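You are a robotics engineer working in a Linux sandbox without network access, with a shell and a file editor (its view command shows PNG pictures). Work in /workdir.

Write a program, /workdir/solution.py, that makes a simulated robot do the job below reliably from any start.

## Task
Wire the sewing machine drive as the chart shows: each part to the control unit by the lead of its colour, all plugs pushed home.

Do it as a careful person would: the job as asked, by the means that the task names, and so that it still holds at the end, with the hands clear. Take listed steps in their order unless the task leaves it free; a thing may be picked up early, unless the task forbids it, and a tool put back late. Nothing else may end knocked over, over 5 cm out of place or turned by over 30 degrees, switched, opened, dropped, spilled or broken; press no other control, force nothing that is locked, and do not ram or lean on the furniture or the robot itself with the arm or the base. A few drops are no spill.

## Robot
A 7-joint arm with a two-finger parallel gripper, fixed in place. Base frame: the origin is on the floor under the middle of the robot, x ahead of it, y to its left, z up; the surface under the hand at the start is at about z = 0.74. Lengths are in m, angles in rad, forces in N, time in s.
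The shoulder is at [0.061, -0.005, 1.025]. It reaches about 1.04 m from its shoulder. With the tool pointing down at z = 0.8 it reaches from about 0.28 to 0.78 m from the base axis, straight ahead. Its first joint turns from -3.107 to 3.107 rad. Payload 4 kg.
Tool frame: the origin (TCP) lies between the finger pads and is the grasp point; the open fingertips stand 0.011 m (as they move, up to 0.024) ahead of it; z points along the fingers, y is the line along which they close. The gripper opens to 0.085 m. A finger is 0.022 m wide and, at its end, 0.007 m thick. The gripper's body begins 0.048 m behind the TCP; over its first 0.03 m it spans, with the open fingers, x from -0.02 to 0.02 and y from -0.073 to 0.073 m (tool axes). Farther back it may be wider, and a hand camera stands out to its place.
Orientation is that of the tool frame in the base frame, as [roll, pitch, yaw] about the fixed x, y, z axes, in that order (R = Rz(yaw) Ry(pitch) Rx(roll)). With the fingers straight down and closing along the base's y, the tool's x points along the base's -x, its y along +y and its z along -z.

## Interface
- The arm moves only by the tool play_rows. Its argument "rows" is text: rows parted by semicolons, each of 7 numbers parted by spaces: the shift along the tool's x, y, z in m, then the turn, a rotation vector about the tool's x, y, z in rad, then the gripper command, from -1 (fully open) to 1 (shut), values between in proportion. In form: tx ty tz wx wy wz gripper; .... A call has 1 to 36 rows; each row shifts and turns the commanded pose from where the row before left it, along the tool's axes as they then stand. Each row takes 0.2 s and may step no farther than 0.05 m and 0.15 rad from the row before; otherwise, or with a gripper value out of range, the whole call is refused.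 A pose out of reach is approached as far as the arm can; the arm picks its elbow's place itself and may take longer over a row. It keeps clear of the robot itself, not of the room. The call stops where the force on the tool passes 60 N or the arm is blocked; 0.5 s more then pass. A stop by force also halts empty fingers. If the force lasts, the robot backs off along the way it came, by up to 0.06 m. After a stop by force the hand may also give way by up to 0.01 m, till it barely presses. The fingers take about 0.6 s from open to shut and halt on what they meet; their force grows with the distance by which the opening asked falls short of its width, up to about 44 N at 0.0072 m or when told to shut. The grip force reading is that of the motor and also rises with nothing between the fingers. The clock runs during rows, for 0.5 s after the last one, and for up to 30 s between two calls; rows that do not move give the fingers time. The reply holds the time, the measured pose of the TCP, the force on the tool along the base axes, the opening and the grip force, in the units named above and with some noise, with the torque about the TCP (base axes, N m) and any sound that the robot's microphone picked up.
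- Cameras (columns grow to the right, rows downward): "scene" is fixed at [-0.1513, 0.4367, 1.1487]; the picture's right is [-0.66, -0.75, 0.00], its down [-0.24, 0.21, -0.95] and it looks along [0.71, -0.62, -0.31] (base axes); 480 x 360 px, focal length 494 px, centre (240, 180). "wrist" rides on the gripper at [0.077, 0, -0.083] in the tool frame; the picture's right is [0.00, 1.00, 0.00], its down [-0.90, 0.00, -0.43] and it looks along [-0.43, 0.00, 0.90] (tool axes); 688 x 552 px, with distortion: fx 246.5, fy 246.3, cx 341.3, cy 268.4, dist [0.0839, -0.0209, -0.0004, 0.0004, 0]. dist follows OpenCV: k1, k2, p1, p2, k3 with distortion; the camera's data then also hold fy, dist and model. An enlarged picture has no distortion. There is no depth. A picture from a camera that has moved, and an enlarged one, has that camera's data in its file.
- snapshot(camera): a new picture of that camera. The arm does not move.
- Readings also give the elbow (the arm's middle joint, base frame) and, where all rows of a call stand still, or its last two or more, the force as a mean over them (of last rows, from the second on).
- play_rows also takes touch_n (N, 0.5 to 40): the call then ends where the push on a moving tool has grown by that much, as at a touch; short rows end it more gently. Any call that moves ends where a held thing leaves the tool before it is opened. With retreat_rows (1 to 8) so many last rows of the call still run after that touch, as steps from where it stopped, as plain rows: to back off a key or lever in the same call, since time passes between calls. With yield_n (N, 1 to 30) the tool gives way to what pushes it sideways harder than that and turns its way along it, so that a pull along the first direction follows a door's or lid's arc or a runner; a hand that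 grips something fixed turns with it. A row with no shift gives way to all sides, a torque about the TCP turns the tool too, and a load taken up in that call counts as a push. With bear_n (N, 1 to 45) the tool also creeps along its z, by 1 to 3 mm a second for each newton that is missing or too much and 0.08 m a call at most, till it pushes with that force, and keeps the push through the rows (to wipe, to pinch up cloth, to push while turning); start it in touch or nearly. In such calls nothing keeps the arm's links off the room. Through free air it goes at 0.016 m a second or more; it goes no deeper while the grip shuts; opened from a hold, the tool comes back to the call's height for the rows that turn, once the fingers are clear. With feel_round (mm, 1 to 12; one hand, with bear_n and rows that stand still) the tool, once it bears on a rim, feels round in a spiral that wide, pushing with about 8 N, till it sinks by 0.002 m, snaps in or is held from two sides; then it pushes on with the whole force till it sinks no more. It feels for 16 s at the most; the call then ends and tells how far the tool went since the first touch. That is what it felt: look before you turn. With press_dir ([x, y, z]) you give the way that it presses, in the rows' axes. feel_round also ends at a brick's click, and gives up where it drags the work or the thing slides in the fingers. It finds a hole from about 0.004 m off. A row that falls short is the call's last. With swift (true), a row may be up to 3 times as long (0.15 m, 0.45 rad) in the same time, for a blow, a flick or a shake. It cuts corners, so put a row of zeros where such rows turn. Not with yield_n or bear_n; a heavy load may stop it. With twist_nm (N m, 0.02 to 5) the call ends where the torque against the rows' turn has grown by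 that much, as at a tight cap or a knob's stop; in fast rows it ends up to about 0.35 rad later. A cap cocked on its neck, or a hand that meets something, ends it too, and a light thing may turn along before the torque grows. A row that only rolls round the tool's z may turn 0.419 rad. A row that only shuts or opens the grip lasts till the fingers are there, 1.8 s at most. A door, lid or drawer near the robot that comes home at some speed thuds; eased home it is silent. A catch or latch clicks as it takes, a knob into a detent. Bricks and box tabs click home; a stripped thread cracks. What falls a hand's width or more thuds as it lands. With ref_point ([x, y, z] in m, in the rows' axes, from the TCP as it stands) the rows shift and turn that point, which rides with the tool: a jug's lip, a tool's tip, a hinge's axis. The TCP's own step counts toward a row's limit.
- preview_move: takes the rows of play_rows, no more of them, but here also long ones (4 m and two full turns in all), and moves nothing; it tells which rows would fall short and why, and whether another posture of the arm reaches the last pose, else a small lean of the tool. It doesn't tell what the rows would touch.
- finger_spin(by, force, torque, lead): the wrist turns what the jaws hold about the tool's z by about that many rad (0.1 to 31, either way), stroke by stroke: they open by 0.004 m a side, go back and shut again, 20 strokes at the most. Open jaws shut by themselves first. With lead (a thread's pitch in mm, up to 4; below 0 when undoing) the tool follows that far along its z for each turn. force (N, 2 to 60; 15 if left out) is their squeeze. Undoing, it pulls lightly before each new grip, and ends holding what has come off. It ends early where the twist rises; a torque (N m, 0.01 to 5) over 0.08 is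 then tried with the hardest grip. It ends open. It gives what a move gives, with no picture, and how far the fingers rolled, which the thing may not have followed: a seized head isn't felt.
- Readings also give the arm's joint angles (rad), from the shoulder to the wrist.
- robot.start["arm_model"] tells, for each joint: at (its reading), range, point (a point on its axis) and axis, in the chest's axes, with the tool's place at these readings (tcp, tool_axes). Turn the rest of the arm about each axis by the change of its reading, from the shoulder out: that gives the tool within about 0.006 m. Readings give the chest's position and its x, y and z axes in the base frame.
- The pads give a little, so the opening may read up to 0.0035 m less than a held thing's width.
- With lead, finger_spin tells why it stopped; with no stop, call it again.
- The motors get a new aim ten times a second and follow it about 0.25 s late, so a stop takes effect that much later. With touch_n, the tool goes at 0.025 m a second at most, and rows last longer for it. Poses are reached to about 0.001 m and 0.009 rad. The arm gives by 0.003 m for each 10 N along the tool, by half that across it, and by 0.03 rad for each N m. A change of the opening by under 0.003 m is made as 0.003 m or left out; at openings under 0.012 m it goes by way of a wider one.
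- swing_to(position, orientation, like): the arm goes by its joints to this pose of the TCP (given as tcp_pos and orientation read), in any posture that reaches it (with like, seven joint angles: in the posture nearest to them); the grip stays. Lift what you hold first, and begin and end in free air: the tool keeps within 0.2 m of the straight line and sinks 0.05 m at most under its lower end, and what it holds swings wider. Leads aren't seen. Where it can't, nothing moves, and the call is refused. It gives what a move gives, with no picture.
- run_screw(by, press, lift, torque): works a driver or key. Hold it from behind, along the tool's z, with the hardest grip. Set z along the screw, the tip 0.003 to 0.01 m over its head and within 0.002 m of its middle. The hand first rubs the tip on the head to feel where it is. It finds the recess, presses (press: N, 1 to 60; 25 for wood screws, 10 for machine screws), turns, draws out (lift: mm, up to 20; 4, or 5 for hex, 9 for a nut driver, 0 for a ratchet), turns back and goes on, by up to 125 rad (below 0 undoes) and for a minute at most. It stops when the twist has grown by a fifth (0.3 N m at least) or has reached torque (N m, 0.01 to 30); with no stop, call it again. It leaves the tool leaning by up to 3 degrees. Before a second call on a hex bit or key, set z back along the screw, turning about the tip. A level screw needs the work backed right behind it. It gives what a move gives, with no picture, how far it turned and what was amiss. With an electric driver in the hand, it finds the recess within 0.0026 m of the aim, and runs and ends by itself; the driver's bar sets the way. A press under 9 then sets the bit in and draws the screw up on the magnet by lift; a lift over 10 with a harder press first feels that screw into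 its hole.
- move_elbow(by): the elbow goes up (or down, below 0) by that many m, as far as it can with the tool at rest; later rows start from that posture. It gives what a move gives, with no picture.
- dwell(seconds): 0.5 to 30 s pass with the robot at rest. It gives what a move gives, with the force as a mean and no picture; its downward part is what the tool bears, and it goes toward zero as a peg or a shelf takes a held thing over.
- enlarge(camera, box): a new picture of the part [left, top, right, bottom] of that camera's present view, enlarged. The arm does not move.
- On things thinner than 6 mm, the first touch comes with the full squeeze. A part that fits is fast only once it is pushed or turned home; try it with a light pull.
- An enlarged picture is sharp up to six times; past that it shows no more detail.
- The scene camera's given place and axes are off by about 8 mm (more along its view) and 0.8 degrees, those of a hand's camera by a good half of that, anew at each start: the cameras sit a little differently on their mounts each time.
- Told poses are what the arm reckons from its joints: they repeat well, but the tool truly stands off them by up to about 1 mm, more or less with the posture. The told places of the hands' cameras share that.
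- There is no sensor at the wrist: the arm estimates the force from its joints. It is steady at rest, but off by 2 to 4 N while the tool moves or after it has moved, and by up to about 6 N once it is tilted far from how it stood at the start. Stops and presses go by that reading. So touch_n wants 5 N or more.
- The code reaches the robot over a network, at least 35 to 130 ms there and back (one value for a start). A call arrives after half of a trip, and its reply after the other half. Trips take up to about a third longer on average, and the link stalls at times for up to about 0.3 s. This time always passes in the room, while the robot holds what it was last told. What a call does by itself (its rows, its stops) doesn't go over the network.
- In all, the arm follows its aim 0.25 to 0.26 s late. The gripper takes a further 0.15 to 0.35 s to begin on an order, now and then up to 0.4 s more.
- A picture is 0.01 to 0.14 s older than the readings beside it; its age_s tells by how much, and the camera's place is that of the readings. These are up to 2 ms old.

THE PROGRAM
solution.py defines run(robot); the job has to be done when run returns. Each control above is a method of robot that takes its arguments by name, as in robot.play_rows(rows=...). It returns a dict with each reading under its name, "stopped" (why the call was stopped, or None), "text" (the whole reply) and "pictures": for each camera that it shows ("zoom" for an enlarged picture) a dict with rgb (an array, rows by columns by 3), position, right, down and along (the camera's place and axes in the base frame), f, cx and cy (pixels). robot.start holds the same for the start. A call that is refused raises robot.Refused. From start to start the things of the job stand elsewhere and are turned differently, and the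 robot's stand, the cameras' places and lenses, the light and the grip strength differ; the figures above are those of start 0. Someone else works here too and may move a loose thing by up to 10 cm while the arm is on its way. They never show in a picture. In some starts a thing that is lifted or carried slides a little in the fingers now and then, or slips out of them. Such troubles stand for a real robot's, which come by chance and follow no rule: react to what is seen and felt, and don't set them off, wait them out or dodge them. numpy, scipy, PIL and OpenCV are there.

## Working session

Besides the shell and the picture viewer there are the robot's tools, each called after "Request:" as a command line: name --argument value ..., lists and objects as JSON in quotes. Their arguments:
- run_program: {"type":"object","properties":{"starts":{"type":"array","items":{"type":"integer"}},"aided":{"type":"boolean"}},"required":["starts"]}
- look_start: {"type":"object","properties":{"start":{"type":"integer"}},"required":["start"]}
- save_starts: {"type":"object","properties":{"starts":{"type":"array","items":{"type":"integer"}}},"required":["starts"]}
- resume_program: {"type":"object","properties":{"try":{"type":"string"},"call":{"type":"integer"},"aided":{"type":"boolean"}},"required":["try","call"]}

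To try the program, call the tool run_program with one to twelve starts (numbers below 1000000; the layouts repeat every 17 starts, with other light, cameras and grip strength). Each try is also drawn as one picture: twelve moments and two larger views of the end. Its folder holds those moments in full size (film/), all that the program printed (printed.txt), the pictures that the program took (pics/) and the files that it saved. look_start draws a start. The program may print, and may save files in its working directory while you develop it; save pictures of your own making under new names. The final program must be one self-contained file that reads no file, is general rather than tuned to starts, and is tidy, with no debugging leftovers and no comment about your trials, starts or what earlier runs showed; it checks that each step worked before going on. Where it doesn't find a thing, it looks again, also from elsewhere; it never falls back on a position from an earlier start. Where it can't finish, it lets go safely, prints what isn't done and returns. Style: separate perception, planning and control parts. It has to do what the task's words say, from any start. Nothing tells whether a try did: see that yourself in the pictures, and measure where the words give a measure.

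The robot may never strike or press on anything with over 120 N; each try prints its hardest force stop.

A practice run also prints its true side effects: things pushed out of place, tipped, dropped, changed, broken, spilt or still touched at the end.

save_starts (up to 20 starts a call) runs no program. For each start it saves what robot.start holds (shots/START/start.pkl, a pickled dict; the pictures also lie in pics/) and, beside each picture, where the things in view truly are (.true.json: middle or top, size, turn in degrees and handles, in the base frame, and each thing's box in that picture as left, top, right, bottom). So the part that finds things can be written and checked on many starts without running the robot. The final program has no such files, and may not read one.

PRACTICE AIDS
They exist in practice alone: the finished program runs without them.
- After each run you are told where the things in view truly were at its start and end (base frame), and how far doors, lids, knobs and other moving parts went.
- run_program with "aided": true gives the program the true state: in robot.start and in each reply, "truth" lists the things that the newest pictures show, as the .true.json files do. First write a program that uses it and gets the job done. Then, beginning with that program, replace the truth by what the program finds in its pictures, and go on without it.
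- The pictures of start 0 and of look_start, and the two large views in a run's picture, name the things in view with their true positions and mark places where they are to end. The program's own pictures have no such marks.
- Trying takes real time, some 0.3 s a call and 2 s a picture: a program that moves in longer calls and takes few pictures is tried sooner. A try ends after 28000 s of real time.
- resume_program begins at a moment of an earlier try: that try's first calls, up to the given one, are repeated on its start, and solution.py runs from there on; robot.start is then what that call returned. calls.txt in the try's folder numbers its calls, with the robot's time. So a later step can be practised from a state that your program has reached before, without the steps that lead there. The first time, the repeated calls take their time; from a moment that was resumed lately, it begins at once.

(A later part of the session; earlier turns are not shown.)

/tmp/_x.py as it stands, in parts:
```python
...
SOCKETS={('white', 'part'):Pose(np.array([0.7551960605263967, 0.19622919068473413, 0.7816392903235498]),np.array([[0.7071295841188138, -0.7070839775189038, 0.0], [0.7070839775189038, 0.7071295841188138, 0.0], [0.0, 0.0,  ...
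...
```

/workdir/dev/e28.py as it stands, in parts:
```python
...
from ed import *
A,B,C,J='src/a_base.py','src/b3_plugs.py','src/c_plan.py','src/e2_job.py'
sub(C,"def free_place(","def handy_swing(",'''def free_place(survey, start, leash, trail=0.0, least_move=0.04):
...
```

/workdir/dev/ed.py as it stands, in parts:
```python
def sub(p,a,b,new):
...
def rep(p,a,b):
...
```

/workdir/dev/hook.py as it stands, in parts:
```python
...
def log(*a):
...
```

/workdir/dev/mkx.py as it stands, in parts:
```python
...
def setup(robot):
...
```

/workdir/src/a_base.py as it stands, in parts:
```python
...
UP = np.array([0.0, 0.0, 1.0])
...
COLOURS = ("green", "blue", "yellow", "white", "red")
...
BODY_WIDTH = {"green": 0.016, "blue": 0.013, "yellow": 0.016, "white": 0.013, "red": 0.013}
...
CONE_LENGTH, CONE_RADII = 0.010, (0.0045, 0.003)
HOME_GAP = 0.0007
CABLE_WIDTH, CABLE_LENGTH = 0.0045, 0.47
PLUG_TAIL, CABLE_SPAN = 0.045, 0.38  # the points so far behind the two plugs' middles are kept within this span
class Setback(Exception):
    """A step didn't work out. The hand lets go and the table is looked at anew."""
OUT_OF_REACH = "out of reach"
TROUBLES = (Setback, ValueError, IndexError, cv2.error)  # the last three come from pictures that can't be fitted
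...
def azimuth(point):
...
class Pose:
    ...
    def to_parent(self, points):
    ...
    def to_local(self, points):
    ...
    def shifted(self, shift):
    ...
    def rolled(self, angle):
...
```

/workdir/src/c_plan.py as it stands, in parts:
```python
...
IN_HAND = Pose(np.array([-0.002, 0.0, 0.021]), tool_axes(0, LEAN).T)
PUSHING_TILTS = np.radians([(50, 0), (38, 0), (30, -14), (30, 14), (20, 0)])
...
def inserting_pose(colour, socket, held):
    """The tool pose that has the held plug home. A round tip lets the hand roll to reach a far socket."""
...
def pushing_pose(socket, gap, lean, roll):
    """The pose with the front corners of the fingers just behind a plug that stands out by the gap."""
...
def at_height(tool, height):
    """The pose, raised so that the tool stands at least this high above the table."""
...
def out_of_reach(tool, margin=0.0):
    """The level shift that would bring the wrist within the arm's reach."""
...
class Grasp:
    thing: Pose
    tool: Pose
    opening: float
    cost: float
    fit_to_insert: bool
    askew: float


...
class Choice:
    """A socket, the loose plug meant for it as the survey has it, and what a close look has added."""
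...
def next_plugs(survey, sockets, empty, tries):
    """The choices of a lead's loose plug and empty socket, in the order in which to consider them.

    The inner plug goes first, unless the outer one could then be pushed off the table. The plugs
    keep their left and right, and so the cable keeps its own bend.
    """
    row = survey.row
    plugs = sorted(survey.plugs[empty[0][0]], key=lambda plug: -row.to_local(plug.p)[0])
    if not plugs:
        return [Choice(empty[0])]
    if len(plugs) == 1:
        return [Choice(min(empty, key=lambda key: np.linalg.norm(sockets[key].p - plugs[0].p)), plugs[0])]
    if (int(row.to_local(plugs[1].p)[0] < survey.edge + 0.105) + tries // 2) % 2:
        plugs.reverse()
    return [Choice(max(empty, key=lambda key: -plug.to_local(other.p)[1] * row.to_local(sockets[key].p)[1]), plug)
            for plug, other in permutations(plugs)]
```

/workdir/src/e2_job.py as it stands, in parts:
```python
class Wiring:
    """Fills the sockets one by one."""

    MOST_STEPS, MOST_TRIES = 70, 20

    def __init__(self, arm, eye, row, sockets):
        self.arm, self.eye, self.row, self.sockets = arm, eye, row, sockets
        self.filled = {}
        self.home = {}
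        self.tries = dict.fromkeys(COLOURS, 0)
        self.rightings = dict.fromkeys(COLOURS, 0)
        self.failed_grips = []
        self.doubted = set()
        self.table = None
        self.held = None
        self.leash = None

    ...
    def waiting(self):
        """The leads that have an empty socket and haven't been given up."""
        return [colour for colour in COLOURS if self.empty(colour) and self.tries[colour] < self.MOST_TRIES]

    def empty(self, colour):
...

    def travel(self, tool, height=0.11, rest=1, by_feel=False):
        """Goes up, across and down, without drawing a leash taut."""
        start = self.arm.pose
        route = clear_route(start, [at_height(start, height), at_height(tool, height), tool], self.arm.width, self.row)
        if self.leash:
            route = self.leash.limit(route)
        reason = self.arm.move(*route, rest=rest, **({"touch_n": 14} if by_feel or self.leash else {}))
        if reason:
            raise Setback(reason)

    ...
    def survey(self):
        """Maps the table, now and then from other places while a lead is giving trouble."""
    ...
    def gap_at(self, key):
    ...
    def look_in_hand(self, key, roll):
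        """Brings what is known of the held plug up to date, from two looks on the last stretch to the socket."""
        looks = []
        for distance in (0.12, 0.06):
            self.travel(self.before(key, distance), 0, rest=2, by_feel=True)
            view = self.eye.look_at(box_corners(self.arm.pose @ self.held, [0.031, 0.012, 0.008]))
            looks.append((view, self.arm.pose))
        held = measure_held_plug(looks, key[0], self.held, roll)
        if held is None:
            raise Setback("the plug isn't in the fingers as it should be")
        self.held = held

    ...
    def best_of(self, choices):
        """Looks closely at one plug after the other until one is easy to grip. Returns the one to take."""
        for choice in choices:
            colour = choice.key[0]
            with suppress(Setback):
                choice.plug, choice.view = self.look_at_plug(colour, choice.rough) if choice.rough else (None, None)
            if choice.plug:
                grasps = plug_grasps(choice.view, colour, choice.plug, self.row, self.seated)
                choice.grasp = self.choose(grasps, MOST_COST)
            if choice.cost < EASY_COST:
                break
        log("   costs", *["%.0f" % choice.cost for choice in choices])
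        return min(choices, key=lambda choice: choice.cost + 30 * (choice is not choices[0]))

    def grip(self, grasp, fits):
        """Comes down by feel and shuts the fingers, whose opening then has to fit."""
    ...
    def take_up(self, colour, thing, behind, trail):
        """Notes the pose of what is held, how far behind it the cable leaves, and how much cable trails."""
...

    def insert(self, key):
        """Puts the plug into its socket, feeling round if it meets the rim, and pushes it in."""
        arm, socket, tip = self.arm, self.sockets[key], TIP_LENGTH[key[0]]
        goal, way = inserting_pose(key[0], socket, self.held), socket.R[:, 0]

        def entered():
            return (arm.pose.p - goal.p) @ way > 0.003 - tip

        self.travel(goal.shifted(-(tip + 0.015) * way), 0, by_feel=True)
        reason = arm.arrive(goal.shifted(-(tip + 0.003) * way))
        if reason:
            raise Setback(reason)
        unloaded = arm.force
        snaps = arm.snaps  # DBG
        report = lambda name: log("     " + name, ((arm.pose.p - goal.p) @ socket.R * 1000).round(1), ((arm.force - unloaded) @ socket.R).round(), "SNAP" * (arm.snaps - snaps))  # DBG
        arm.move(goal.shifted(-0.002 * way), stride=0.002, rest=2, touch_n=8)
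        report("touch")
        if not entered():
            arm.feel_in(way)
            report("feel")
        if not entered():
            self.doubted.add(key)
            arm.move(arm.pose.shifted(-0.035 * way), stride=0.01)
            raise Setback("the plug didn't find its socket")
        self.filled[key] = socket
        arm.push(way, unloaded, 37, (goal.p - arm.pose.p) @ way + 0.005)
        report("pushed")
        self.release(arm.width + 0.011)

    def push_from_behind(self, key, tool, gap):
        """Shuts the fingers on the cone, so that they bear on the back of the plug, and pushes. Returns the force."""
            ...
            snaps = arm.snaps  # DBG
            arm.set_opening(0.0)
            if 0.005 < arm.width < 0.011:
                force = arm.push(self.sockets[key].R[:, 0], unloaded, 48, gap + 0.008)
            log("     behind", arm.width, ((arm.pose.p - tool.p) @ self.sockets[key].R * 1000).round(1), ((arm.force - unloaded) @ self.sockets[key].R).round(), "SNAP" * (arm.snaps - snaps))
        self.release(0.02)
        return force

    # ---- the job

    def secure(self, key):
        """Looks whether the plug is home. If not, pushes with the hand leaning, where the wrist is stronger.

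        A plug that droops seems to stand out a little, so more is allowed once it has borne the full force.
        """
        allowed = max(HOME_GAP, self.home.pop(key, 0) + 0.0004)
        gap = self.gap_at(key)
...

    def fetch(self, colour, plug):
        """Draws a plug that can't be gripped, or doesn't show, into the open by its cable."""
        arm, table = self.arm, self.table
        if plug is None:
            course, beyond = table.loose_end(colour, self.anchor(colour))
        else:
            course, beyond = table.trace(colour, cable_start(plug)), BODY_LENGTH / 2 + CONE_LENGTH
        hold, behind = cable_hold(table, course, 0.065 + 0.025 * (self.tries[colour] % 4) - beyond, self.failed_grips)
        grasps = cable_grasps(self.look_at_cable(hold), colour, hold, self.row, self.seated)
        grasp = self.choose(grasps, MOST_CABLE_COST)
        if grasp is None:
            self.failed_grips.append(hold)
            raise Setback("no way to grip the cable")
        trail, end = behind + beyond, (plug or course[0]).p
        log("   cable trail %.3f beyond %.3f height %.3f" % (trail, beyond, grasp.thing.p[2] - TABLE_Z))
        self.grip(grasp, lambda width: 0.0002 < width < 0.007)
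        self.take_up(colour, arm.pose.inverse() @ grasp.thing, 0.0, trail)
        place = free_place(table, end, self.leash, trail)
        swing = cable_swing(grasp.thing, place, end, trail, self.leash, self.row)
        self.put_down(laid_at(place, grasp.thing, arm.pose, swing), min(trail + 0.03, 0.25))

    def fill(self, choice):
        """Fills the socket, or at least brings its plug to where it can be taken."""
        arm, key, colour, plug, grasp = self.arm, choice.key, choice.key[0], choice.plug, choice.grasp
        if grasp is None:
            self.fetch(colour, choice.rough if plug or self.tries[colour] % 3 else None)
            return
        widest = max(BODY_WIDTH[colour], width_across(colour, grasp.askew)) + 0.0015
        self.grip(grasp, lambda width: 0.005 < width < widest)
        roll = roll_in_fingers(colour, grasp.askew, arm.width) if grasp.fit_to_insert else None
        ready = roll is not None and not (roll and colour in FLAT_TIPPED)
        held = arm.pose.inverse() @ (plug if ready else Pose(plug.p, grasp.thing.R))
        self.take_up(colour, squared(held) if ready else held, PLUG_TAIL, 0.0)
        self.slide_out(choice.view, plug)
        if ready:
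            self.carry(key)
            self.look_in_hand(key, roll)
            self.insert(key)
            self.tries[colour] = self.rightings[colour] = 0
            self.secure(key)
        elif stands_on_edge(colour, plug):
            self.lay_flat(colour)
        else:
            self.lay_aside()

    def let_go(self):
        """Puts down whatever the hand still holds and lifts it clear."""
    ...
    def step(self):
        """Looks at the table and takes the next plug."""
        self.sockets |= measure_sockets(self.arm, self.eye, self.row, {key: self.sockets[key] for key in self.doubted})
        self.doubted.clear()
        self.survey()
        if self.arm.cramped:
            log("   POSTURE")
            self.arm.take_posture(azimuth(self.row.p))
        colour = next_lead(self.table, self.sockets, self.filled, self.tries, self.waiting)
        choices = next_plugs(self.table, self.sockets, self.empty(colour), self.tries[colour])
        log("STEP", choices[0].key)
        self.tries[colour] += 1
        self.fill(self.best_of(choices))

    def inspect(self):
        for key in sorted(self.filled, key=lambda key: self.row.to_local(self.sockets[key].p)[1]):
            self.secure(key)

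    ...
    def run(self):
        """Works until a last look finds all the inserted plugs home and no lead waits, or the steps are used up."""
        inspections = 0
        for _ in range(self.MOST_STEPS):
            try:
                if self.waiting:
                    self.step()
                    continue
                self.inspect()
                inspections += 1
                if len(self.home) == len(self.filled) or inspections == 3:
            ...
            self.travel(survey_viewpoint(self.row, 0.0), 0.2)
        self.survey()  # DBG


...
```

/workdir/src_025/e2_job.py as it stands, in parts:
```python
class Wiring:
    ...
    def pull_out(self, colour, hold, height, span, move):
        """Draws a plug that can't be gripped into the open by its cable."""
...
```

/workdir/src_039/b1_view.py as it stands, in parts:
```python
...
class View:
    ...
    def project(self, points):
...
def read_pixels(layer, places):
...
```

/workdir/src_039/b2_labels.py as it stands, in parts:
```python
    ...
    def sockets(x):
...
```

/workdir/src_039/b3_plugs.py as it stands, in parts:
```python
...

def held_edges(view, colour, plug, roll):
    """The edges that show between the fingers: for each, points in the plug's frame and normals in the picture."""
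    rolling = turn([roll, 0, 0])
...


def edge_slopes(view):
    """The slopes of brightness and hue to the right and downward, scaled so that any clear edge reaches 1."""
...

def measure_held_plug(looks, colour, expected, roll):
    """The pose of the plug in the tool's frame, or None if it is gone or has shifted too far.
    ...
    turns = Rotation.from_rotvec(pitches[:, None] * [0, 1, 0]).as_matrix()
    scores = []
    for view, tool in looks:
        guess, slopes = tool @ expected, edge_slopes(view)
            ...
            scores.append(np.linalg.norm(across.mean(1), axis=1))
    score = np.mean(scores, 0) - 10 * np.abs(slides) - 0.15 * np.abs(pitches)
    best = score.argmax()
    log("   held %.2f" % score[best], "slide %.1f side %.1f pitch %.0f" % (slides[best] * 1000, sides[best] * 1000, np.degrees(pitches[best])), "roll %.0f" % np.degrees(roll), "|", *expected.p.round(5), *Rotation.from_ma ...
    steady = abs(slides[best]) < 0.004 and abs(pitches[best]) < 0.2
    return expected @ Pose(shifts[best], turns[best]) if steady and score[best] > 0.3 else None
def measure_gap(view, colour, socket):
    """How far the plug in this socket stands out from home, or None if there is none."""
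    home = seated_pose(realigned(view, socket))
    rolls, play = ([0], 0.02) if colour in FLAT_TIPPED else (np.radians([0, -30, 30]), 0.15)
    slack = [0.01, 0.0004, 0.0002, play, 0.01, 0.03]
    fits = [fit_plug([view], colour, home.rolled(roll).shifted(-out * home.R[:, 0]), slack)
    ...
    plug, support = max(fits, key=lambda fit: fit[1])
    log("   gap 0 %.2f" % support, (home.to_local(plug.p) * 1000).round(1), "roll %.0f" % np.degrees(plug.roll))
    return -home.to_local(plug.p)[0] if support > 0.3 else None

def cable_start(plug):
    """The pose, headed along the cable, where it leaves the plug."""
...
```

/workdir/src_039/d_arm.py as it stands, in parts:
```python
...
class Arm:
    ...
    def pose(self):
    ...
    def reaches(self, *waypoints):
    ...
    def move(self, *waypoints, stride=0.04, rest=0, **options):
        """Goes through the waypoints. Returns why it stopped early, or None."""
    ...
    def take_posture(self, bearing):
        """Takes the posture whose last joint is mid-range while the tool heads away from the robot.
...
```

```bash
cd /workdir; cp -r src src_041; cat > /tmp/e.py <<'EOF'
import sys; sys.path.insert(0,'dev')
from ed import *
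rep('src/a_base.py','HOME_GAP = 0.0007\n','HOME_GAP, MOST_GAP = 0.0007, 0.00145  # a plug that droops in its socket seems to stand out by up to the second\n')
p='src/b3_plugs.py'
rep(p,'def held_edges(','def plug_edges(')
rep(p,'"""The edges that show between the fingers: for each, points in the plug\'s frame and normals in the picture."""','"""The edges that show even between the fingers: for each, points in the plug\'s frame and normals in the view."""')
rep(p,'def measure_held_plug(looks, colour, expected, roll):','''def edge_scores(view, colour, guess, roll, shifts, turns):
    """How well the plug's edges show, for each way in which it may be shifted and turned from the guess."""
    slopes, scores = edge_slopes(view), []
    for points, normals in plug_edges(view, colour, guess, roll):
        pixels = view.project(guess.to_parent(np.einsum("nij,pj->npi", turns, points) + shifts[:, None]))
        across = sum(read_pixels(slope, pixels) * part[:, None] for slope, part in zip(slopes, normals.T))
        scores.append(np.linalg.norm(across.mean(1), axis=1))
    return np.mean(scores, 0)


def measure_held_plug(looks, colour, expected, roll, most_slide):''')
sub(p,'''    scores = []
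    for view, tool in looks:''','    score = np.mean(scores, 0) - 10','''    scores = [edge_scores(view, colour, tool @ expected, roll, shifts, turns) for view, tool in looks]
''')
rep(p,'abs(slides[best]) < 0.004 and','abs(slides[best]) < most_slide and')
rep(p,'''    """How far the plug in this socket stands out from home, or None if there is none."""''','''    """How far the plug in this socket stands out from home, or None if there is none.

    The outline may take a bare stretch of the tip for the body, so the inner edges are asked as well.
    """''')
sub(p,'    log("   gap 0 %.2f"','def cable_start','''    further = np.arange(50) * 0.0001
    scores = edge_scores(view, colour, plug.rolled(-plug.roll), plug.roll, np.outer(further, [-1, 0, 0]), [np.eye(3)])
    gap = -home.to_local(plug.p)[0] + max(0, further[scores.argmax()] - 0.0004)
    log("   gap 0 %.2f" % support, "[%.1f ]" % (-gap * 1000), (home.to_local(plug.p) * 1000).round(1), "roll %.0f" % np.degrees(plug.roll))
    return gap if support > 0.3 else None


''')
p='src/c_plan.py'
rep(p,'''    keep their left and right, and so the cable keeps its own bend.
''','''    keep their left and right, and so the cable keeps its own bend. A lead that lies under another
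    gets no second choice: it is better drawn out than plugged in from there.
''')
sub(p,'    return [Choice(max(empty, key=lambda key: -plug',None,'''    choices = [Choice(max(empty, key=lambda key: -plug.to_local(other.p)[1] * row.to_local(sockets[key].p)[1]), plug)
               for plug, other in permutations(plugs)]
    return choices[:1] if survey.over[empty[0][0]] else choices
''')
p='src/e2_job.py'
rep(p,'MOST_STEPS, MOST_TRIES = 70, 20','MOST_STEPS, MOST_TRIES, MOST_PULLS, MOST_INSPECTIONS = 70, 20, 3, 5')
rep(p,'''        self.tries = dict.fromkeys(COLOURS, 0)
''','''        self.steps = 0
        self.tries = dict.fromkeys(COLOURS, 0)
        self.pulls = dict.fromkeys(sockets, 0)
''')
rep(p,'''        return [colour for colour in COLOURS if self.empty(colour) and self.tries[colour] < self.MOST_TRIES]''','''        return [colour for colour in COLOURS
                if self.empty(colour) and self.tries[colour] < self.MOST_TRIES and self.steps < self.MOST_STEPS]''')
rep(p,'measure_held_plug(looks, key[0], self.held, roll)','measure_held_plug(looks, key[0], self.held, roll, 0.004 if self.tries[key[0]] in (1, 2) else 0.0065)')
rep(p,'''        self.travel(goal.shifted(-(tip + 0.015) * way), 0, by_feel=True)
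''','''        if self.pulls[key]:
            self.wipe(goal.shifted(-(tip + 0.002) * way))
        self.travel(goal.shifted(-(tip + 0.015) * way), 0, by_feel=True)
''')
rep(p,'''    def insert(self, key):''','''    def wipe(self, tool):
        """Draws the plug's tip down past the socket, to push a cable that hangs there out of the way."""
        self.travel(tool.shifted(0.028 * UP), 0, by_feel=True)
        self.arm.move(tool.shifted(-0.02 * UP), stride=0.005, touch_n=12)

    def insert(self, key):''')
sub(p,'    # ---- the job','    def fetch(','''    def pull_out(self, key, gap):
        """Grips a plug that is in its socket and draws it out."""
        arm, colour, way = self.arm, key[0], self.sockets[key].R[:, 0]
        self.pulls[key] += 1
        tool = inserting_pose(colour, self.sockets[key], IN_HAND).shifted(-gap * way)
        self.grip(Grasp(tool @ IN_HAND, tool, BODY_WIDTH[colour] + 0.014), lambda width: 0.011 < width < 0.019)
        if arm.move(arm.pose.shifted(-0.025 * way), stride=0.003, rest=2) or arm.width < 0.011:
            raise Setback("the plug won't come out")
        del self.filled[key]
        self.take_up(colour, IN_HAND, PLUG_TAIL, 0.0)

    # ---- the job

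    def push_home(self, key):
        """Looks how far the plug stands out, and pushes it in with the hand leaning, where the wrist is stronger.

        Returns the gap that is left, or None if there is no plug.
        """
        allowed = np.clip(self.home.pop(key, 0) + 0.0004, HOME_GAP, MOST_GAP)
        gap, forces = self.gap_at(key), []
        for lean, roll in PUSHING_TILTS:
            if gap is None or gap < allowed or sum(force > 44 for force in forces) == 2:
                break
            way_back = gap + 0.0015 * forces.count(0)
            tool = pushing_pose(self.sockets[key], way_back, lean, roll)
            if not out_of_reach(tool).any() and self.arm.reaches(at_height(tool, 0.1), tool):
                forces.append(self.push_from_behind(key, tool, way_back))
                allowed = MOST_GAP if max(forces) > 30 else allowed
                gap = self.gap_at(key)
        log("   RESULT", key, gap and round(gap * 1000, 1))
        return gap

    def secure(self, key):
        """Sees to it that the plug is home. One that won't go has a cable pinched under it, and is put in anew."""
        self.ease_posture()
        gap = self.push_home(key)
        if gap is None:
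            del self.filled[key]
            raise Setback("the plug isn't in its socket")
        if gap < MOST_GAP:
            self.home[key] = gap
        elif self.pulls[key] < self.MOST_PULLS:
            log("   PULL")
            self.pull_out(key, gap)
            self.plug_in(key, 0.0)

    def plug_in(self, key, roll):
        """Measures the held plug before its socket, puts it in and checks it."""
        self.look_in_hand(key, roll)
        self.insert(key)
        self.tries[key[0]] = self.rightings[key[0]] = 0
        self.secure(key)

''')
rep(p,'''            self.look_in_hand(key, roll)
            self.insert(key)
            self.tries[colour] = self.rightings[colour] = 0
            self.secure(key)
        elif''','''            self.plug_in(key, roll)
        elif''')
rep(p,'''    def travel(self, tool''','''    def ease_posture(self):
        if self.arm.cramped:
            log("   POSTURE")
            self.arm.take_posture(azimuth(self.row.p))

    def travel(self, tool''')
rep(p,'''        if self.arm.cramped:
            log("   POSTURE")
            self.arm.take_posture(azimuth(self.row.p))
        colour = next_lead''','''        self.ease_posture()
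        colour = next_lead''')
sub(p,'    def inspect(self)','        with suppress(Setback):\n            self.travel(survey_viewpoint','''    def attempt(self, action, *arguments):
        """Does the action. After a setback the hand lets go of what it holds."""
        try:
            action(*arguments)
        except (*TROUBLES, self.arm.robot.Refused) as trouble:
            print("Setback:", str(trouble).split(";")[0])
            log("   SETBACK", trouble, "" if isinstance(trouble, Setback) else traceback.format_exc())
            self.let_go()
            if OUT_OF_REACH in str(trouble):
                self.arm.take_posture(azimuth(self.row.p))

    def run(self):
        """Works until no lead waits and a last look at all the inserted plugs finds them home."""
        for _ in range(self.MOST_INSPECTIONS):
            while self.waiting:
                self.attempt(self.step)
                self.steps += 1
            pulls = sum(self.pulls.values())
            for key in sorted(self.filled, key=lambda key: self.row.to_local(self.sockets[key].p)[1]):
                self.attempt(self.secure, key)
            if len(self.home) == len(self.filled) and not self.waiting and sum(self.pulls.values()) == pulls:
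                break
''')
rep(p,'        self.survey()  # DBG\n','')
rep('src/c_plan.py','''    cost: float
    fit_to_insert: bool
    askew: float''','''    cost: float = 0.0
    fit_to_insert: bool = True
    askew: float = 0.0''')
EOF
python /tmp/e.py; ./final.sh; python dev/lint.py; cat > dev/x9.py <<'EOF'
def run(robot):
    arm, eye, w = setup(robot)
    for key in SOCKETS:
        if key[0] in DONE:
            w.filled[key] = SOCKETS[key]
    w.survey()
    w.attempt(w.secure, KEY)
    print(w.home, w.pulls[KEY])
    w.survey()
EOF
python dev/mkx.py 041_start73 dev/x9.py "DONE=('red','green','yellow','white')" "KEY=('white','unit')"; awk '/enlarge/{n++; if(n==128) print}' runs/041_start73/calls.txt;  awk '/enlarge/{n++; if(n==158) print}' runs/041_start84/calls.txt
```

```text
undefined []
long []
['    value = np.log(picture.max(2) + 20)', '    shades = np.log(view.rgb + 10) @ np.float32([[0.33, 0.33, 0.33], [2, 0, -2], [-1, 2, -1]]).T']
562 1091.0 s enlarge
658 1242.3 s enlarge
```

```bash
cd /workdir; ls; ls src dev; wc -l src/*.py solution.py; cat build.sh final.sh
```

```text
__pycache__
build.sh
dev
final.sh
pics
runs
shots
solution.py
src
src_025
src_027
src_034
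src_038
src_039
src_041
start0
dev:
b.sh
brief.py
cal1.py
cal2.py
e26.py
e27.py
e28.py
ed.py
edge.py
final_041.py
gaps.pkl
gapset.py
geo1.py
hook.py
jplot.py
kin.py
kin2.py
kin3.py
lib0.py
lint.py
m1.png
m2.png
m3.png
maps.py
mkx.py
mont.py
plug1.py
pp.py
replay.py
rolls.py
show.sh
sw.sh
t1.py
t10.py
t11.py
t12.py
t13.py
t14.py
t15.py
t16.py
t17.py
t18.py
t2.py
t20.py
t21.py
t22.py
t23.py
t24.py
t25.py
t26.py
t3.py
t4.py
t40.py
t41.py
t5.py
t6.py
t7.py
t8.py
t9.py
x1.py
x2.py
x3.py
x4.py
x5.py
x6.py
x7.py
x8.py
x9.py

src:
a_base.py
b1_view.py
b2_labels.py
b3_plugs.py
c_plan.py
d_arm.py
e1_sockets.py
e2_job.py
   150 src/a_base.py
    89 src/b1_view.py
   168 src/b2_labels.py
   414 src/b3_plugs.py
   409 src/c_plan.py
   159 src/d_arm.py
    71 src/e1_sockets.py
   458 src/e2_job.py
  1963 solution.py
  3881 total
#!/bin/bash
# build.sh [extra files appended for practice]
cd /workdir; cat src/[a-z]*.py "$@" > solution.py; python -m py_compile solution.py
#!/bin/bash
# the final file: the sources without their practice lines
cd /workdir; cat src/[a-z]*.py | grep -vE '^\s*(log|keep|report)\(|# DBG$' > solution.py; python -m py_compile solution.py
```

```bash
cd /workdir; cat src/e2_job.py
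```

```text
class Wiring:
    """Fills the sockets one by one."""

    MOST_STEPS, MOST_TRIES, MOST_PULLS, MOST_INSPECTIONS = 70, 20, 3, 5

    def __init__(self, arm, eye, row, sockets):
        self.arm, self.eye, self.row, self.sockets = arm, eye, row, sockets
        self.filled = {}
        self.home = {}
        self.steps = 0
        self.tries = dict.fromkeys(COLOURS, 0)
        self.pulls = dict.fromkeys(sockets, 0)
        self.rightings = dict.fromkeys(COLOURS, 0)
        self.failed_grips = []
        self.doubted = set()
        self.table = None
        self.held = None
        self.leash = None

    @property
    def seated(self):
        return [seated_pose(socket) for socket in self.filled.values()]

    @property
    def waiting(self):
        """The leads that have an empty socket and haven't been given up."""
        return [colour for colour in COLOURS
                if self.empty(colour) and self.tries[colour] < self.MOST_TRIES and self.steps < self.MOST_STEPS]

    def empty(self, colour):
        return [key for key in self.sockets if key[0] == colour and key not in self.filled]

    def anchor(self, colour):
        """The plug of this lead that is in its socket, if any."""
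        return next((seated_pose(socket) for key, socket in self.filled.items() if key[0] == colour), None)

    def before(self, key, distance):
        """The tool pose that has the held plug so far before its place in the socket, and a little higher."""
        socket = self.sockets[key]
        tool = inserting_pose(key[0], socket, self.held).shifted(socket.R @ [-distance, 0, 0.015])
        return tool.shifted(out_of_reach(tool, 0.01))

    # ---- moves

    def ease_posture(self):
        if self.arm.cramped:
            log("   POSTURE")
            self.arm.take_posture(azimuth(self.row.p))

    def travel(self, tool, height=0.11, rest=1, by_feel=False):
        """Goes up, across and down, without drawing a leash taut."""
        start = self.arm.pose
        route = clear_route(start, [at_height(start, height), at_height(tool, height), tool], self.arm.width, self.row)
        if self.leash:
            route = self.leash.limit(route)
        reason = self.arm.move(*route, rest=rest, **({"touch_n": 14} if by_feel or self.leash else {}))
        if reason:
            raise Setback(reason)

    def haul(self, tool, high, low):
        """Takes the held thing high over the other leads. If its cable snags, it is drawn along low instead."""
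        try:
            self.travel(tool, high, by_feel=True)
        except Setback:
            log("   low carry")
            self.arm.move(at_height(self.arm.pose.shifted(-0.06 * UP), 0.06))
            self.travel(tool, low, by_feel=True)

    def release(self, opening):
        """Opens and draws the fingers out along themselves, wider once they are up, so that no cable comes along."""
        arm = self.arm
        arm.set_opening(opening)
        self.held = self.leash = None
        arm.move(arm.pose.shifted(-0.015 * arm.pose.R[:, 2]), stride=0.008)
        arm.opening = IDLE_OPENING
        drawn = kept_clear(arm.pose.shifted(-0.05 * arm.pose.R[:, 2]), arm.opening, self.row, 0.002)
        if arm.move(drawn, at_height(drawn, 0.14), stride=0.0125, rest=2, touch_n=10):
            self.unhook()

    def unhook(self):
        """Sheds a cable that is caught on a finger: gives way to its pull, opens wide and tries to rise again."""
        arm = self.arm
        for swing in (0, 0, 0, -1.1, 2.2, -1.1):
            log("   UNHOOK", arm.force)
            slack = arm.pose.p + 0.03 * arm.force / max(np.linalg.norm(arm.force), 3)
            tool = Pose(slack, tool_axes(heading_and_tilt(arm.pose)[0] + swing))
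            arm.move(kept_clear(at_height(tool, 0.075), WIDE_OPENING, self.row, 0.005), rest=2, touch_n=10)
            arm.set_opening(WIDE_OPENING)
            if not arm.move(at_height(arm.pose, 0.22), rest=2, touch_n=10):
                break
        arm.set_opening(IDLE_OPENING)

    # ---- looking

    def survey(self):
        """Maps the table, now and then from other places while a lead is giving trouble."""
        sides = [-0.42, -0.14, 0.14, 0.42] if max(self.tries.values()) % 4 == 3 else [-0.3, 0.0, 0.3]
        if self.row.to_local(self.arm.pose.p)[1] > 0:
            sides.reverse()
        views = []
        for side in sides:
            self.travel(survey_viewpoint(self.row, side), 0.2)
            views.append(self.eye.enlarge([150, 0, 538, 311]))
        self.table = Survey(views, self.row, self.filled)
        log("survey t=%.0f" % self.arm.reading["clock"], *[c[0] + str([(*(self.row.to_local(p.p)[:2] * 1000).round().astype(int).tolist(), round(np.degrees(wrap(p.heading - self.row.heading)))) for p in v]).replace(" ", "") for c, v in self.table.plugs.items() if v], self.arm.reading["joint angles"])
        keep(self.table)

    def look_at(self, thing, lean, above_fingers, half):
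        for tool in close_viewpoints(thing, lean, above_fingers, self.arm.width, self.row):
            if self.arm.reaches(at_height(tool, 0.11), tool):
                self.travel(tool, rest=2)
                return self.eye.look_at(box_corners(thing, half))
        raise Setback("no place to look from")

    def look_at_plug(self, colour, plug):
        """The plug's full pose, or None if it doesn't show well, and a view of it from straight above."""
        above = self.look_at(plug, 0, 0.44, [0.05, 0.04, 0.005])
        found = plug_near(above, colour, plug, self.seated)
        if found is None:
            log("   unseen")
            return None, above
        plug = fit_plug([above], colour, found, [0.01, 0.01, 0.0005, 0.05, 0.05, 0.3])[0]
        plug = level_pose(plug.p, plug.heading)
        aslant = self.look_at(plug, LEAN, 0.05, [0.045, 0.035, 0.005])
        return measure_plug([above, aslant], colour, plug, self.seated), above

    def look_at_cable(self, spot):
        """A view of the place from straight above, and one from beside that."""
        above = self.look_at(spot, 0, 0.44, [0.055, 0.055, 0.005])
        self.travel(second_viewpoint(self.arm.pose, spot, self.arm.width, self.row), rest=2)
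        return above, self.eye.look_at(box_corners(spot.shifted(0.025 * UP), [0.045, 0.045, 0.025]))

    def gap_at(self, key):
        plug = seated_pose(self.sockets[key])
        tool = viewpoint(plug.p, tool_axes(plug.heading, 0.15), 0.19, 0.05)
        self.travel(kept_clear(tool, self.arm.width, self.row, 0.008), 0.1, rest=2)
        return measure_gap(self.eye.look_at(box_corners(plug, [0.035, 0.025, 0.01])), key[0], self.sockets[key])

    def look_in_hand(self, key, roll):
        """Brings what is known of the held plug up to date, from two looks on the last stretch to the socket."""
        looks = []
        for distance in (0.12, 0.06):
            self.travel(self.before(key, distance), 0, rest=2, by_feel=True)
            view = self.eye.look_at(box_corners(self.arm.pose @ self.held, [0.031, 0.012, 0.008]))
            looks.append((view, self.arm.pose))
        held = measure_held_plug(looks, key[0], self.held, roll, 0.004 if self.tries[key[0]] in (1, 2) else 0.0065)
        if held is None:
            raise Setback("the plug isn't in the fingers as it should be")
        self.held = held

    # ---- handling

    def choose(self, grasps, most_cost):
        """The best grip that the arm can reach, or None. One like a grip that has failed counts for less."""
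        for grasp in ranked(grasps, self.failed_grips)[:40]:
            if grasp.cost < most_cost and self.arm.reaches(at_height(grasp.tool, 0.09), grasp.tool):
                return grasp
        return None

    def best_of(self, choices):
        """Looks closely at one plug after the other until one is easy to grip. Returns the one to take."""
        for choice in choices:
            colour = choice.key[0]
            with suppress(Setback):
                choice.plug, choice.view = self.look_at_plug(colour, choice.rough) if choice.rough else (None, None)
            if choice.plug:
                grasps = plug_grasps(choice.view, colour, choice.plug, self.row, self.seated)
                choice.grasp = self.choose(grasps, MOST_COST)
            if choice.cost < EASY_COST:
                break
        log("   costs", *["%.0f" % choice.cost for choice in choices])
        return min(choices, key=lambda choice: choice.cost + 30 * (choice is not choices[0]))

    def grip(self, grasp, fits):
        """Comes down by feel and shuts the fingers, whose opening then has to fit."""
        arm = self.arm
        self.failed_grips.append(grasp.tool)
        arm.opening = grasp.opening
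        self.travel(grasp.tool.shifted(-0.025 * grasp.tool.R[:, 2]), 0.09)
        arm.arrive(grasp.tool.shifted(-0.02 * grasp.tool.R[:, 2]))
        unloaded = arm.force
        if arm.move(grasp.tool, stride=0.005, rest=1, touch_n=8):
            arm.move(arm.pose.shifted(UP * (0.001 + 0.0003 * max(0, arm.force[2] - unloaded[2]))), rest=1)
        log("   grasp cost %.0f direct %s open %.0f" % (grasp.cost, grasp.fit_to_insert, grasp.opening * 1000), "tilt", np.degrees(heading_and_tilt(grasp.tool)[1]).round(), "down", (arm.force - unloaded).round(), ((arm.pose.p - grasp.tool.p) * 1000).round(1))
        if arm.pose.p[2] > grasp.tool.p[2] + 0.0065:
            raise Setback("something is in the fingers' way")
        arm.set_opening(0.0)
        log("   width %.1f" % (arm.width * 1000))
        if not fits(arm.width):
            raise Setback(f"the fingers closed to {arm.width * 1000:.1f} mm")
        self.failed_grips.pop()

    def take_up(self, colour, thing, behind, trail):
        """Notes the pose of what is held, how far behind it the cable leaves, and how much cable trails."""
        anchor = self.anchor(colour)
        self.held = thing
        if anchor is not None:
            span = CABLE_SPAN + PLUG_TAIL - behind - trail
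            self.leash = Leash(anchor.to_parent([-PLUG_TAIL, 0, 0]), thing.to_parent([-behind, 0, 0]), span)

    def slide_out(self, view, plug):
        """Frees the gripped plug from a cable that lies across it."""
        slide = way_out(view, plug)
        if slide:
            log("   slide", slide)
            tool = self.arm.pose.shifted(slide * direction(plug.heading) + 0.004 * UP)
            self.arm.move(kept_clear(tool, self.arm.width, self.row, 0.002), stride=0.005, touch_n=8)

    def put_down(self, place, height=0.09):
        """Lays what the hand holds at the place, or as near to it as the cable comes."""
        arm = self.arm
        opening = arm.width + 0.008
        tool = kept_clear(off_table(place @ self.held.inverse(), opening), opening, self.row, 0.008)
        log("   put down at", (self.row.to_local(place.p) * 1000).round(), round(np.degrees(wrap(place.heading - self.row.heading))), "roll %.0f" % np.degrees(place.roll))
        try:
            self.haul(tool.shifted(UP * 0.025), height, 0.05)
        except Setback:
            below = Pose(np.append(arm.pose.p[:2], tool.p[2]), arm.pose.R)
            tool = kept_clear(off_table(below, opening), opening, self.row, 0.008)
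        arm.move(tool, stride=0.005, touch_n=6)
        self.release(opening)

    def lay_aside(self, least_move=0.04):
        """Lays the held plug in a free place near by."""
        plug = self.arm.pose @ self.held
        place = free_place(self.table, plug.p, self.leash, least_move=least_move)
        self.put_down(laid_at(place, plug, self.arm.pose, plug_swing(plug, self.row)))

    def lay_flat(self, colour):
        """Lays the held plug away from its anchor and turned about, so that its cable rolls it off its edge."""
        plug = self.arm.pose @ self.held
        place = free_place(self.table, plug.p, self.leash, least_move=0.0, least_span=0.22)
        swing = righting_swing(place, self.leash, self.row, self.rightings[colour])
        self.rightings[colour] += 1
        self.put_down(laid_at(place, plug, self.arm.pose, swing), 0.2 if self.leash else 0.1)

    def carry(self, key):
        """Takes the plug to its socket, high unless its cable runs under a wired lead."""
        tool = self.before(key, 0.12)
        if any(self.anchor(other) for other in self.table.over[key[0]]):
            log("   low carry")
            self.travel(tool, 0.12, by_feel=True)
        else:
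            self.haul(tool, 0.3 if self.leash else 0.2, 0.12)

    def wipe(self, tool):
        """Draws the plug's tip down past the socket, to push a cable that hangs there out of the way."""
        self.travel(tool.shifted(0.028 * UP), 0, by_feel=True)
        self.arm.move(tool.shifted(-0.02 * UP), stride=0.005, touch_n=12)

    def insert(self, key):
        """Puts the plug into its socket, feeling round if it meets the rim, and pushes it in."""
        arm, socket, tip = self.arm, self.sockets[key], TIP_LENGTH[key[0]]
        goal, way = inserting_pose(key[0], socket, self.held), socket.R[:, 0]

        def entered():
            return (arm.pose.p - goal.p) @ way > 0.003 - tip

        if self.pulls[key]:
            self.wipe(goal.shifted(-(tip + 0.002) * way))
        self.travel(goal.shifted(-(tip + 0.015) * way), 0, by_feel=True)
        reason = arm.arrive(goal.shifted(-(tip + 0.003) * way))
        if reason:
            raise Setback(reason)
        unloaded = arm.force
        snaps = arm.snaps  # DBG
        report = lambda name: log("     " + name, ((arm.pose.p - goal.p) @ socket.R * 1000).round(1), ((arm.force - unloaded) @ socket.R).round(), "SNAP" * (arm.snaps - snaps))  # DBG
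        arm.move(goal.shifted(-0.002 * way), stride=0.002, rest=2, touch_n=8)
        report("touch")
        if not entered():
            arm.feel_in(way)
            report("feel")
        if not entered():
            self.doubted.add(key)
            arm.move(arm.pose.shifted(-0.035 * way), stride=0.01)
            raise Setback("the plug didn't find its socket")
        self.filled[key] = socket
        arm.push(way, unloaded, 37, (goal.p - arm.pose.p) @ way + 0.005)
        report("pushed")
        self.release(arm.width + 0.011)

    def push_from_behind(self, key, tool, gap):
        """Shuts the fingers on the cone, so that they bear on the back of the plug, and pushes. Returns the force."""
        arm, force = self.arm, 0.0
        arm.opening = 0.02
        self.travel(tool.shifted(-0.025 * tool.R[:, 2]), 0.1)
        if not arm.arrive(tool):
            unloaded = arm.force
            snaps = arm.snaps  # DBG
            arm.set_opening(0.0)
            if 0.005 < arm.width < 0.011:
                force = arm.push(self.sockets[key].R[:, 0], unloaded, 48, gap + 0.008)
            log("     behind", arm.width, ((arm.pose.p - tool.p) @ self.sockets[key].R * 1000).round(1), ((arm.force - unloaded) @ self.sockets[key].R).round(), "SNAP" * (arm.snaps - snaps))
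        self.release(0.02)
        return force

    def pull_out(self, key, gap):
        """Grips a plug that is in its socket and draws it out."""
        arm, colour, way = self.arm, key[0], self.sockets[key].R[:, 0]
        self.pulls[key] += 1
        tool = inserting_pose(colour, self.sockets[key], IN_HAND).shifted(-gap * way)
        self.grip(Grasp(tool @ IN_HAND, tool, BODY_WIDTH[colour] + 0.014), lambda width: 0.011 < width < 0.019)
        if arm.move(arm.pose.shifted(-0.025 * way), stride=0.003, rest=2) or arm.width < 0.011:
            raise Setback("the plug won't come out")
        del self.filled[key]
        self.take_up(colour, IN_HAND, PLUG_TAIL, 0.0)

    # ---- the job

    def push_home(self, key):
        """Looks how far the plug stands out, and pushes it in with the hand leaning, where the wrist is stronger.

        Returns the gap that is left, or None if there is no plug.
        """
        allowed = np.clip(self.home.pop(key, 0) + 0.0004, HOME_GAP, MOST_GAP)
        gap, forces = self.gap_at(key), []
        for lean, roll in PUSHING_TILTS:
            if gap is None or gap < allowed or sum(force > 44 for force in forces) == 2:
                break
            way_back = gap + 0.0015 * forces.count(0)
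            tool = pushing_pose(self.sockets[key], way_back, lean, roll)
            if not out_of_reach(tool).any() and self.arm.reaches(at_height(tool, 0.1), tool):
                forces.append(self.push_from_behind(key, tool, way_back))
                allowed = MOST_GAP if max(forces) > 30 else allowed
                gap = self.gap_at(key)
        log("   RESULT", key, gap and round(gap * 1000, 1))
        return gap

    def secure(self, key):
        """Sees to it that the plug is home. One that won't go has a cable pinched under it, and is put in anew."""
        self.ease_posture()
        gap = self.push_home(key)
        if gap is None:
            del self.filled[key]
            raise Setback("the plug isn't in its socket")
        if gap < MOST_GAP:
            self.home[key] = gap
        elif self.pulls[key] < self.MOST_PULLS:
            log("   PULL")
            self.pull_out(key, gap)
            self.plug_in(key, 0.0)

    def plug_in(self, key, roll):
        """Measures the held plug before its socket, puts it in and checks it."""
        self.look_in_hand(key, roll)
        self.insert(key)
        self.tries[key[0]] = self.rightings[key[0]] = 0
        self.secure(key)

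    def fetch(self, colour, plug):
        """Draws a plug that can't be gripped, or doesn't show, into the open by its cable."""
        arm, table = self.arm, self.table
        if plug is None:
            course, beyond = table.loose_end(colour, self.anchor(colour))
        else:
            course, beyond = table.trace(colour, cable_start(plug)), BODY_LENGTH / 2 + CONE_LENGTH
        hold, behind = cable_hold(table, course, 0.065 + 0.025 * (self.tries[colour] % 4) - beyond, self.failed_grips)
        grasps = cable_grasps(self.look_at_cable(hold), colour, hold, self.row, self.seated)
        grasp = self.choose(grasps, MOST_CABLE_COST)
        if grasp is None:
            self.failed_grips.append(hold)
            raise Setback("no way to grip the cable")
        trail, end = behind + beyond, (plug or course[0]).p
        log("   cable trail %.3f beyond %.3f height %.3f" % (trail, beyond, grasp.thing.p[2] - TABLE_Z))
        self.grip(grasp, lambda width: 0.0002 < width < 0.007)
        self.take_up(colour, arm.pose.inverse() @ grasp.thing, 0.0, trail)
        place = free_place(table, end, self.leash, trail)
        swing = cable_swing(grasp.thing, place, end, trail, self.leash, self.row)
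        self.put_down(laid_at(place, grasp.thing, arm.pose, swing), min(trail + 0.03, 0.25))

    def fill(self, choice):
        """Fills the socket, or at least brings its plug to where it can be taken."""
        arm, key, colour, plug, grasp = self.arm, choice.key, choice.key[0], choice.plug, choice.grasp
        if grasp is None:
            self.fetch(colour, choice.rough if plug or self.tries[colour] % 3 else None)
            return
        widest = max(BODY_WIDTH[colour], width_across(colour, grasp.askew)) + 0.0015
        self.grip(grasp, lambda width: 0.005 < width < widest)
        roll = roll_in_fingers(colour, grasp.askew, arm.width) if grasp.fit_to_insert else None
        ready = roll is not None and not (roll and colour in FLAT_TIPPED)
        held = arm.pose.inverse() @ (plug if ready else Pose(plug.p, grasp.thing.R))
        self.take_up(colour, squared(held) if ready else held, PLUG_TAIL, 0.0)
        self.slide_out(choice.view, plug)
        if ready:
            self.carry(key)
            self.plug_in(key, roll)
        elif stands_on_edge(colour, plug):
            self.lay_flat(colour)
        else:
            self.lay_aside()

    def let_go(self):
        """Puts down whatever the hand still holds and lifts it clear."""
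        if self.held is not None and self.arm.width > 0.003:
            self.lay_aside(least_move=0)
        else:
            self.release(min(self.arm.width + 0.01, IDLE_OPENING))

    def step(self):
        """Looks at the table and takes the next plug."""
        self.sockets |= measure_sockets(self.arm, self.eye, self.row, {key: self.sockets[key] for key in self.doubted})
        self.doubted.clear()
        self.survey()
        self.ease_posture()
        colour = next_lead(self.table, self.sockets, self.filled, self.tries, self.waiting)
        choices = next_plugs(self.table, self.sockets, self.empty(colour), self.tries[colour])
        log("STEP", choices[0].key)
        self.tries[colour] += 1
        self.fill(self.best_of(choices))

    def attempt(self, action, *arguments):
        """Does the action. After a setback the hand lets go of what it holds."""
        try:
            action(*arguments)
        except (*TROUBLES, self.arm.robot.Refused) as trouble:
            print("Setback:", str(trouble).split(";")[0])
            log("   SETBACK", trouble, "" if isinstance(trouble, Setback) else traceback.format_exc())
            self.let_go()
            if OUT_OF_REACH in str(trouble):
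                self.arm.take_posture(azimuth(self.row.p))

    def run(self):
        """Works until no lead waits and a last look at all the inserted plugs finds them home."""
        for _ in range(self.MOST_INSPECTIONS):
            while self.waiting:
                self.attempt(self.step)
                self.steps += 1
            pulls = sum(self.pulls.values())
            for key in sorted(self.filled, key=lambda key: self.row.to_local(self.sockets[key].p)[1]):
                self.attempt(self.secure, key)
            if len(self.home) == len(self.filled) and not self.waiting and sum(self.pulls.values()) == pulls:
                break
        with suppress(Setback):
            self.travel(survey_viewpoint(self.row, 0.0), 0.2)


def run(robot):
    arm = Arm(robot)
    eye = Eye(arm)
    home = {}
    try:
        arm.take_posture(0.2)
        row, sockets = find_sockets(arm, eye)
        pickle.dump((eye.mount,(row.p,row.R),{k:(v.p,v.R) for k,v in sockets.items()}),open('row.pkl','wb'))  # DBG
        log("mount", eye.mount, len(sockets), "sockets")
        wiring = Wiring(arm, eye, row, sockets)
        home = wiring.home
        arm.set_opening(IDLE_OPENING)
        wiring.run()
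    except (*TROUBLES, robot.Refused) as trouble:
        print(f"Stopped: {trouble}")
        log("   STOPPED", traceback.format_exc())
        arm.set_opening(min(arm.width + 0.01, FULL_OPENING))
        arm.move(at_height(arm.pose, 0.2), touch_n=14)
    missing = [f"{colour} at the {end}" for colour in COLOURS for end in ENDS if (colour, end) not in home]
    print("Not home: " + ", ".join(missing) if missing else "All ten plugs are home.")
```

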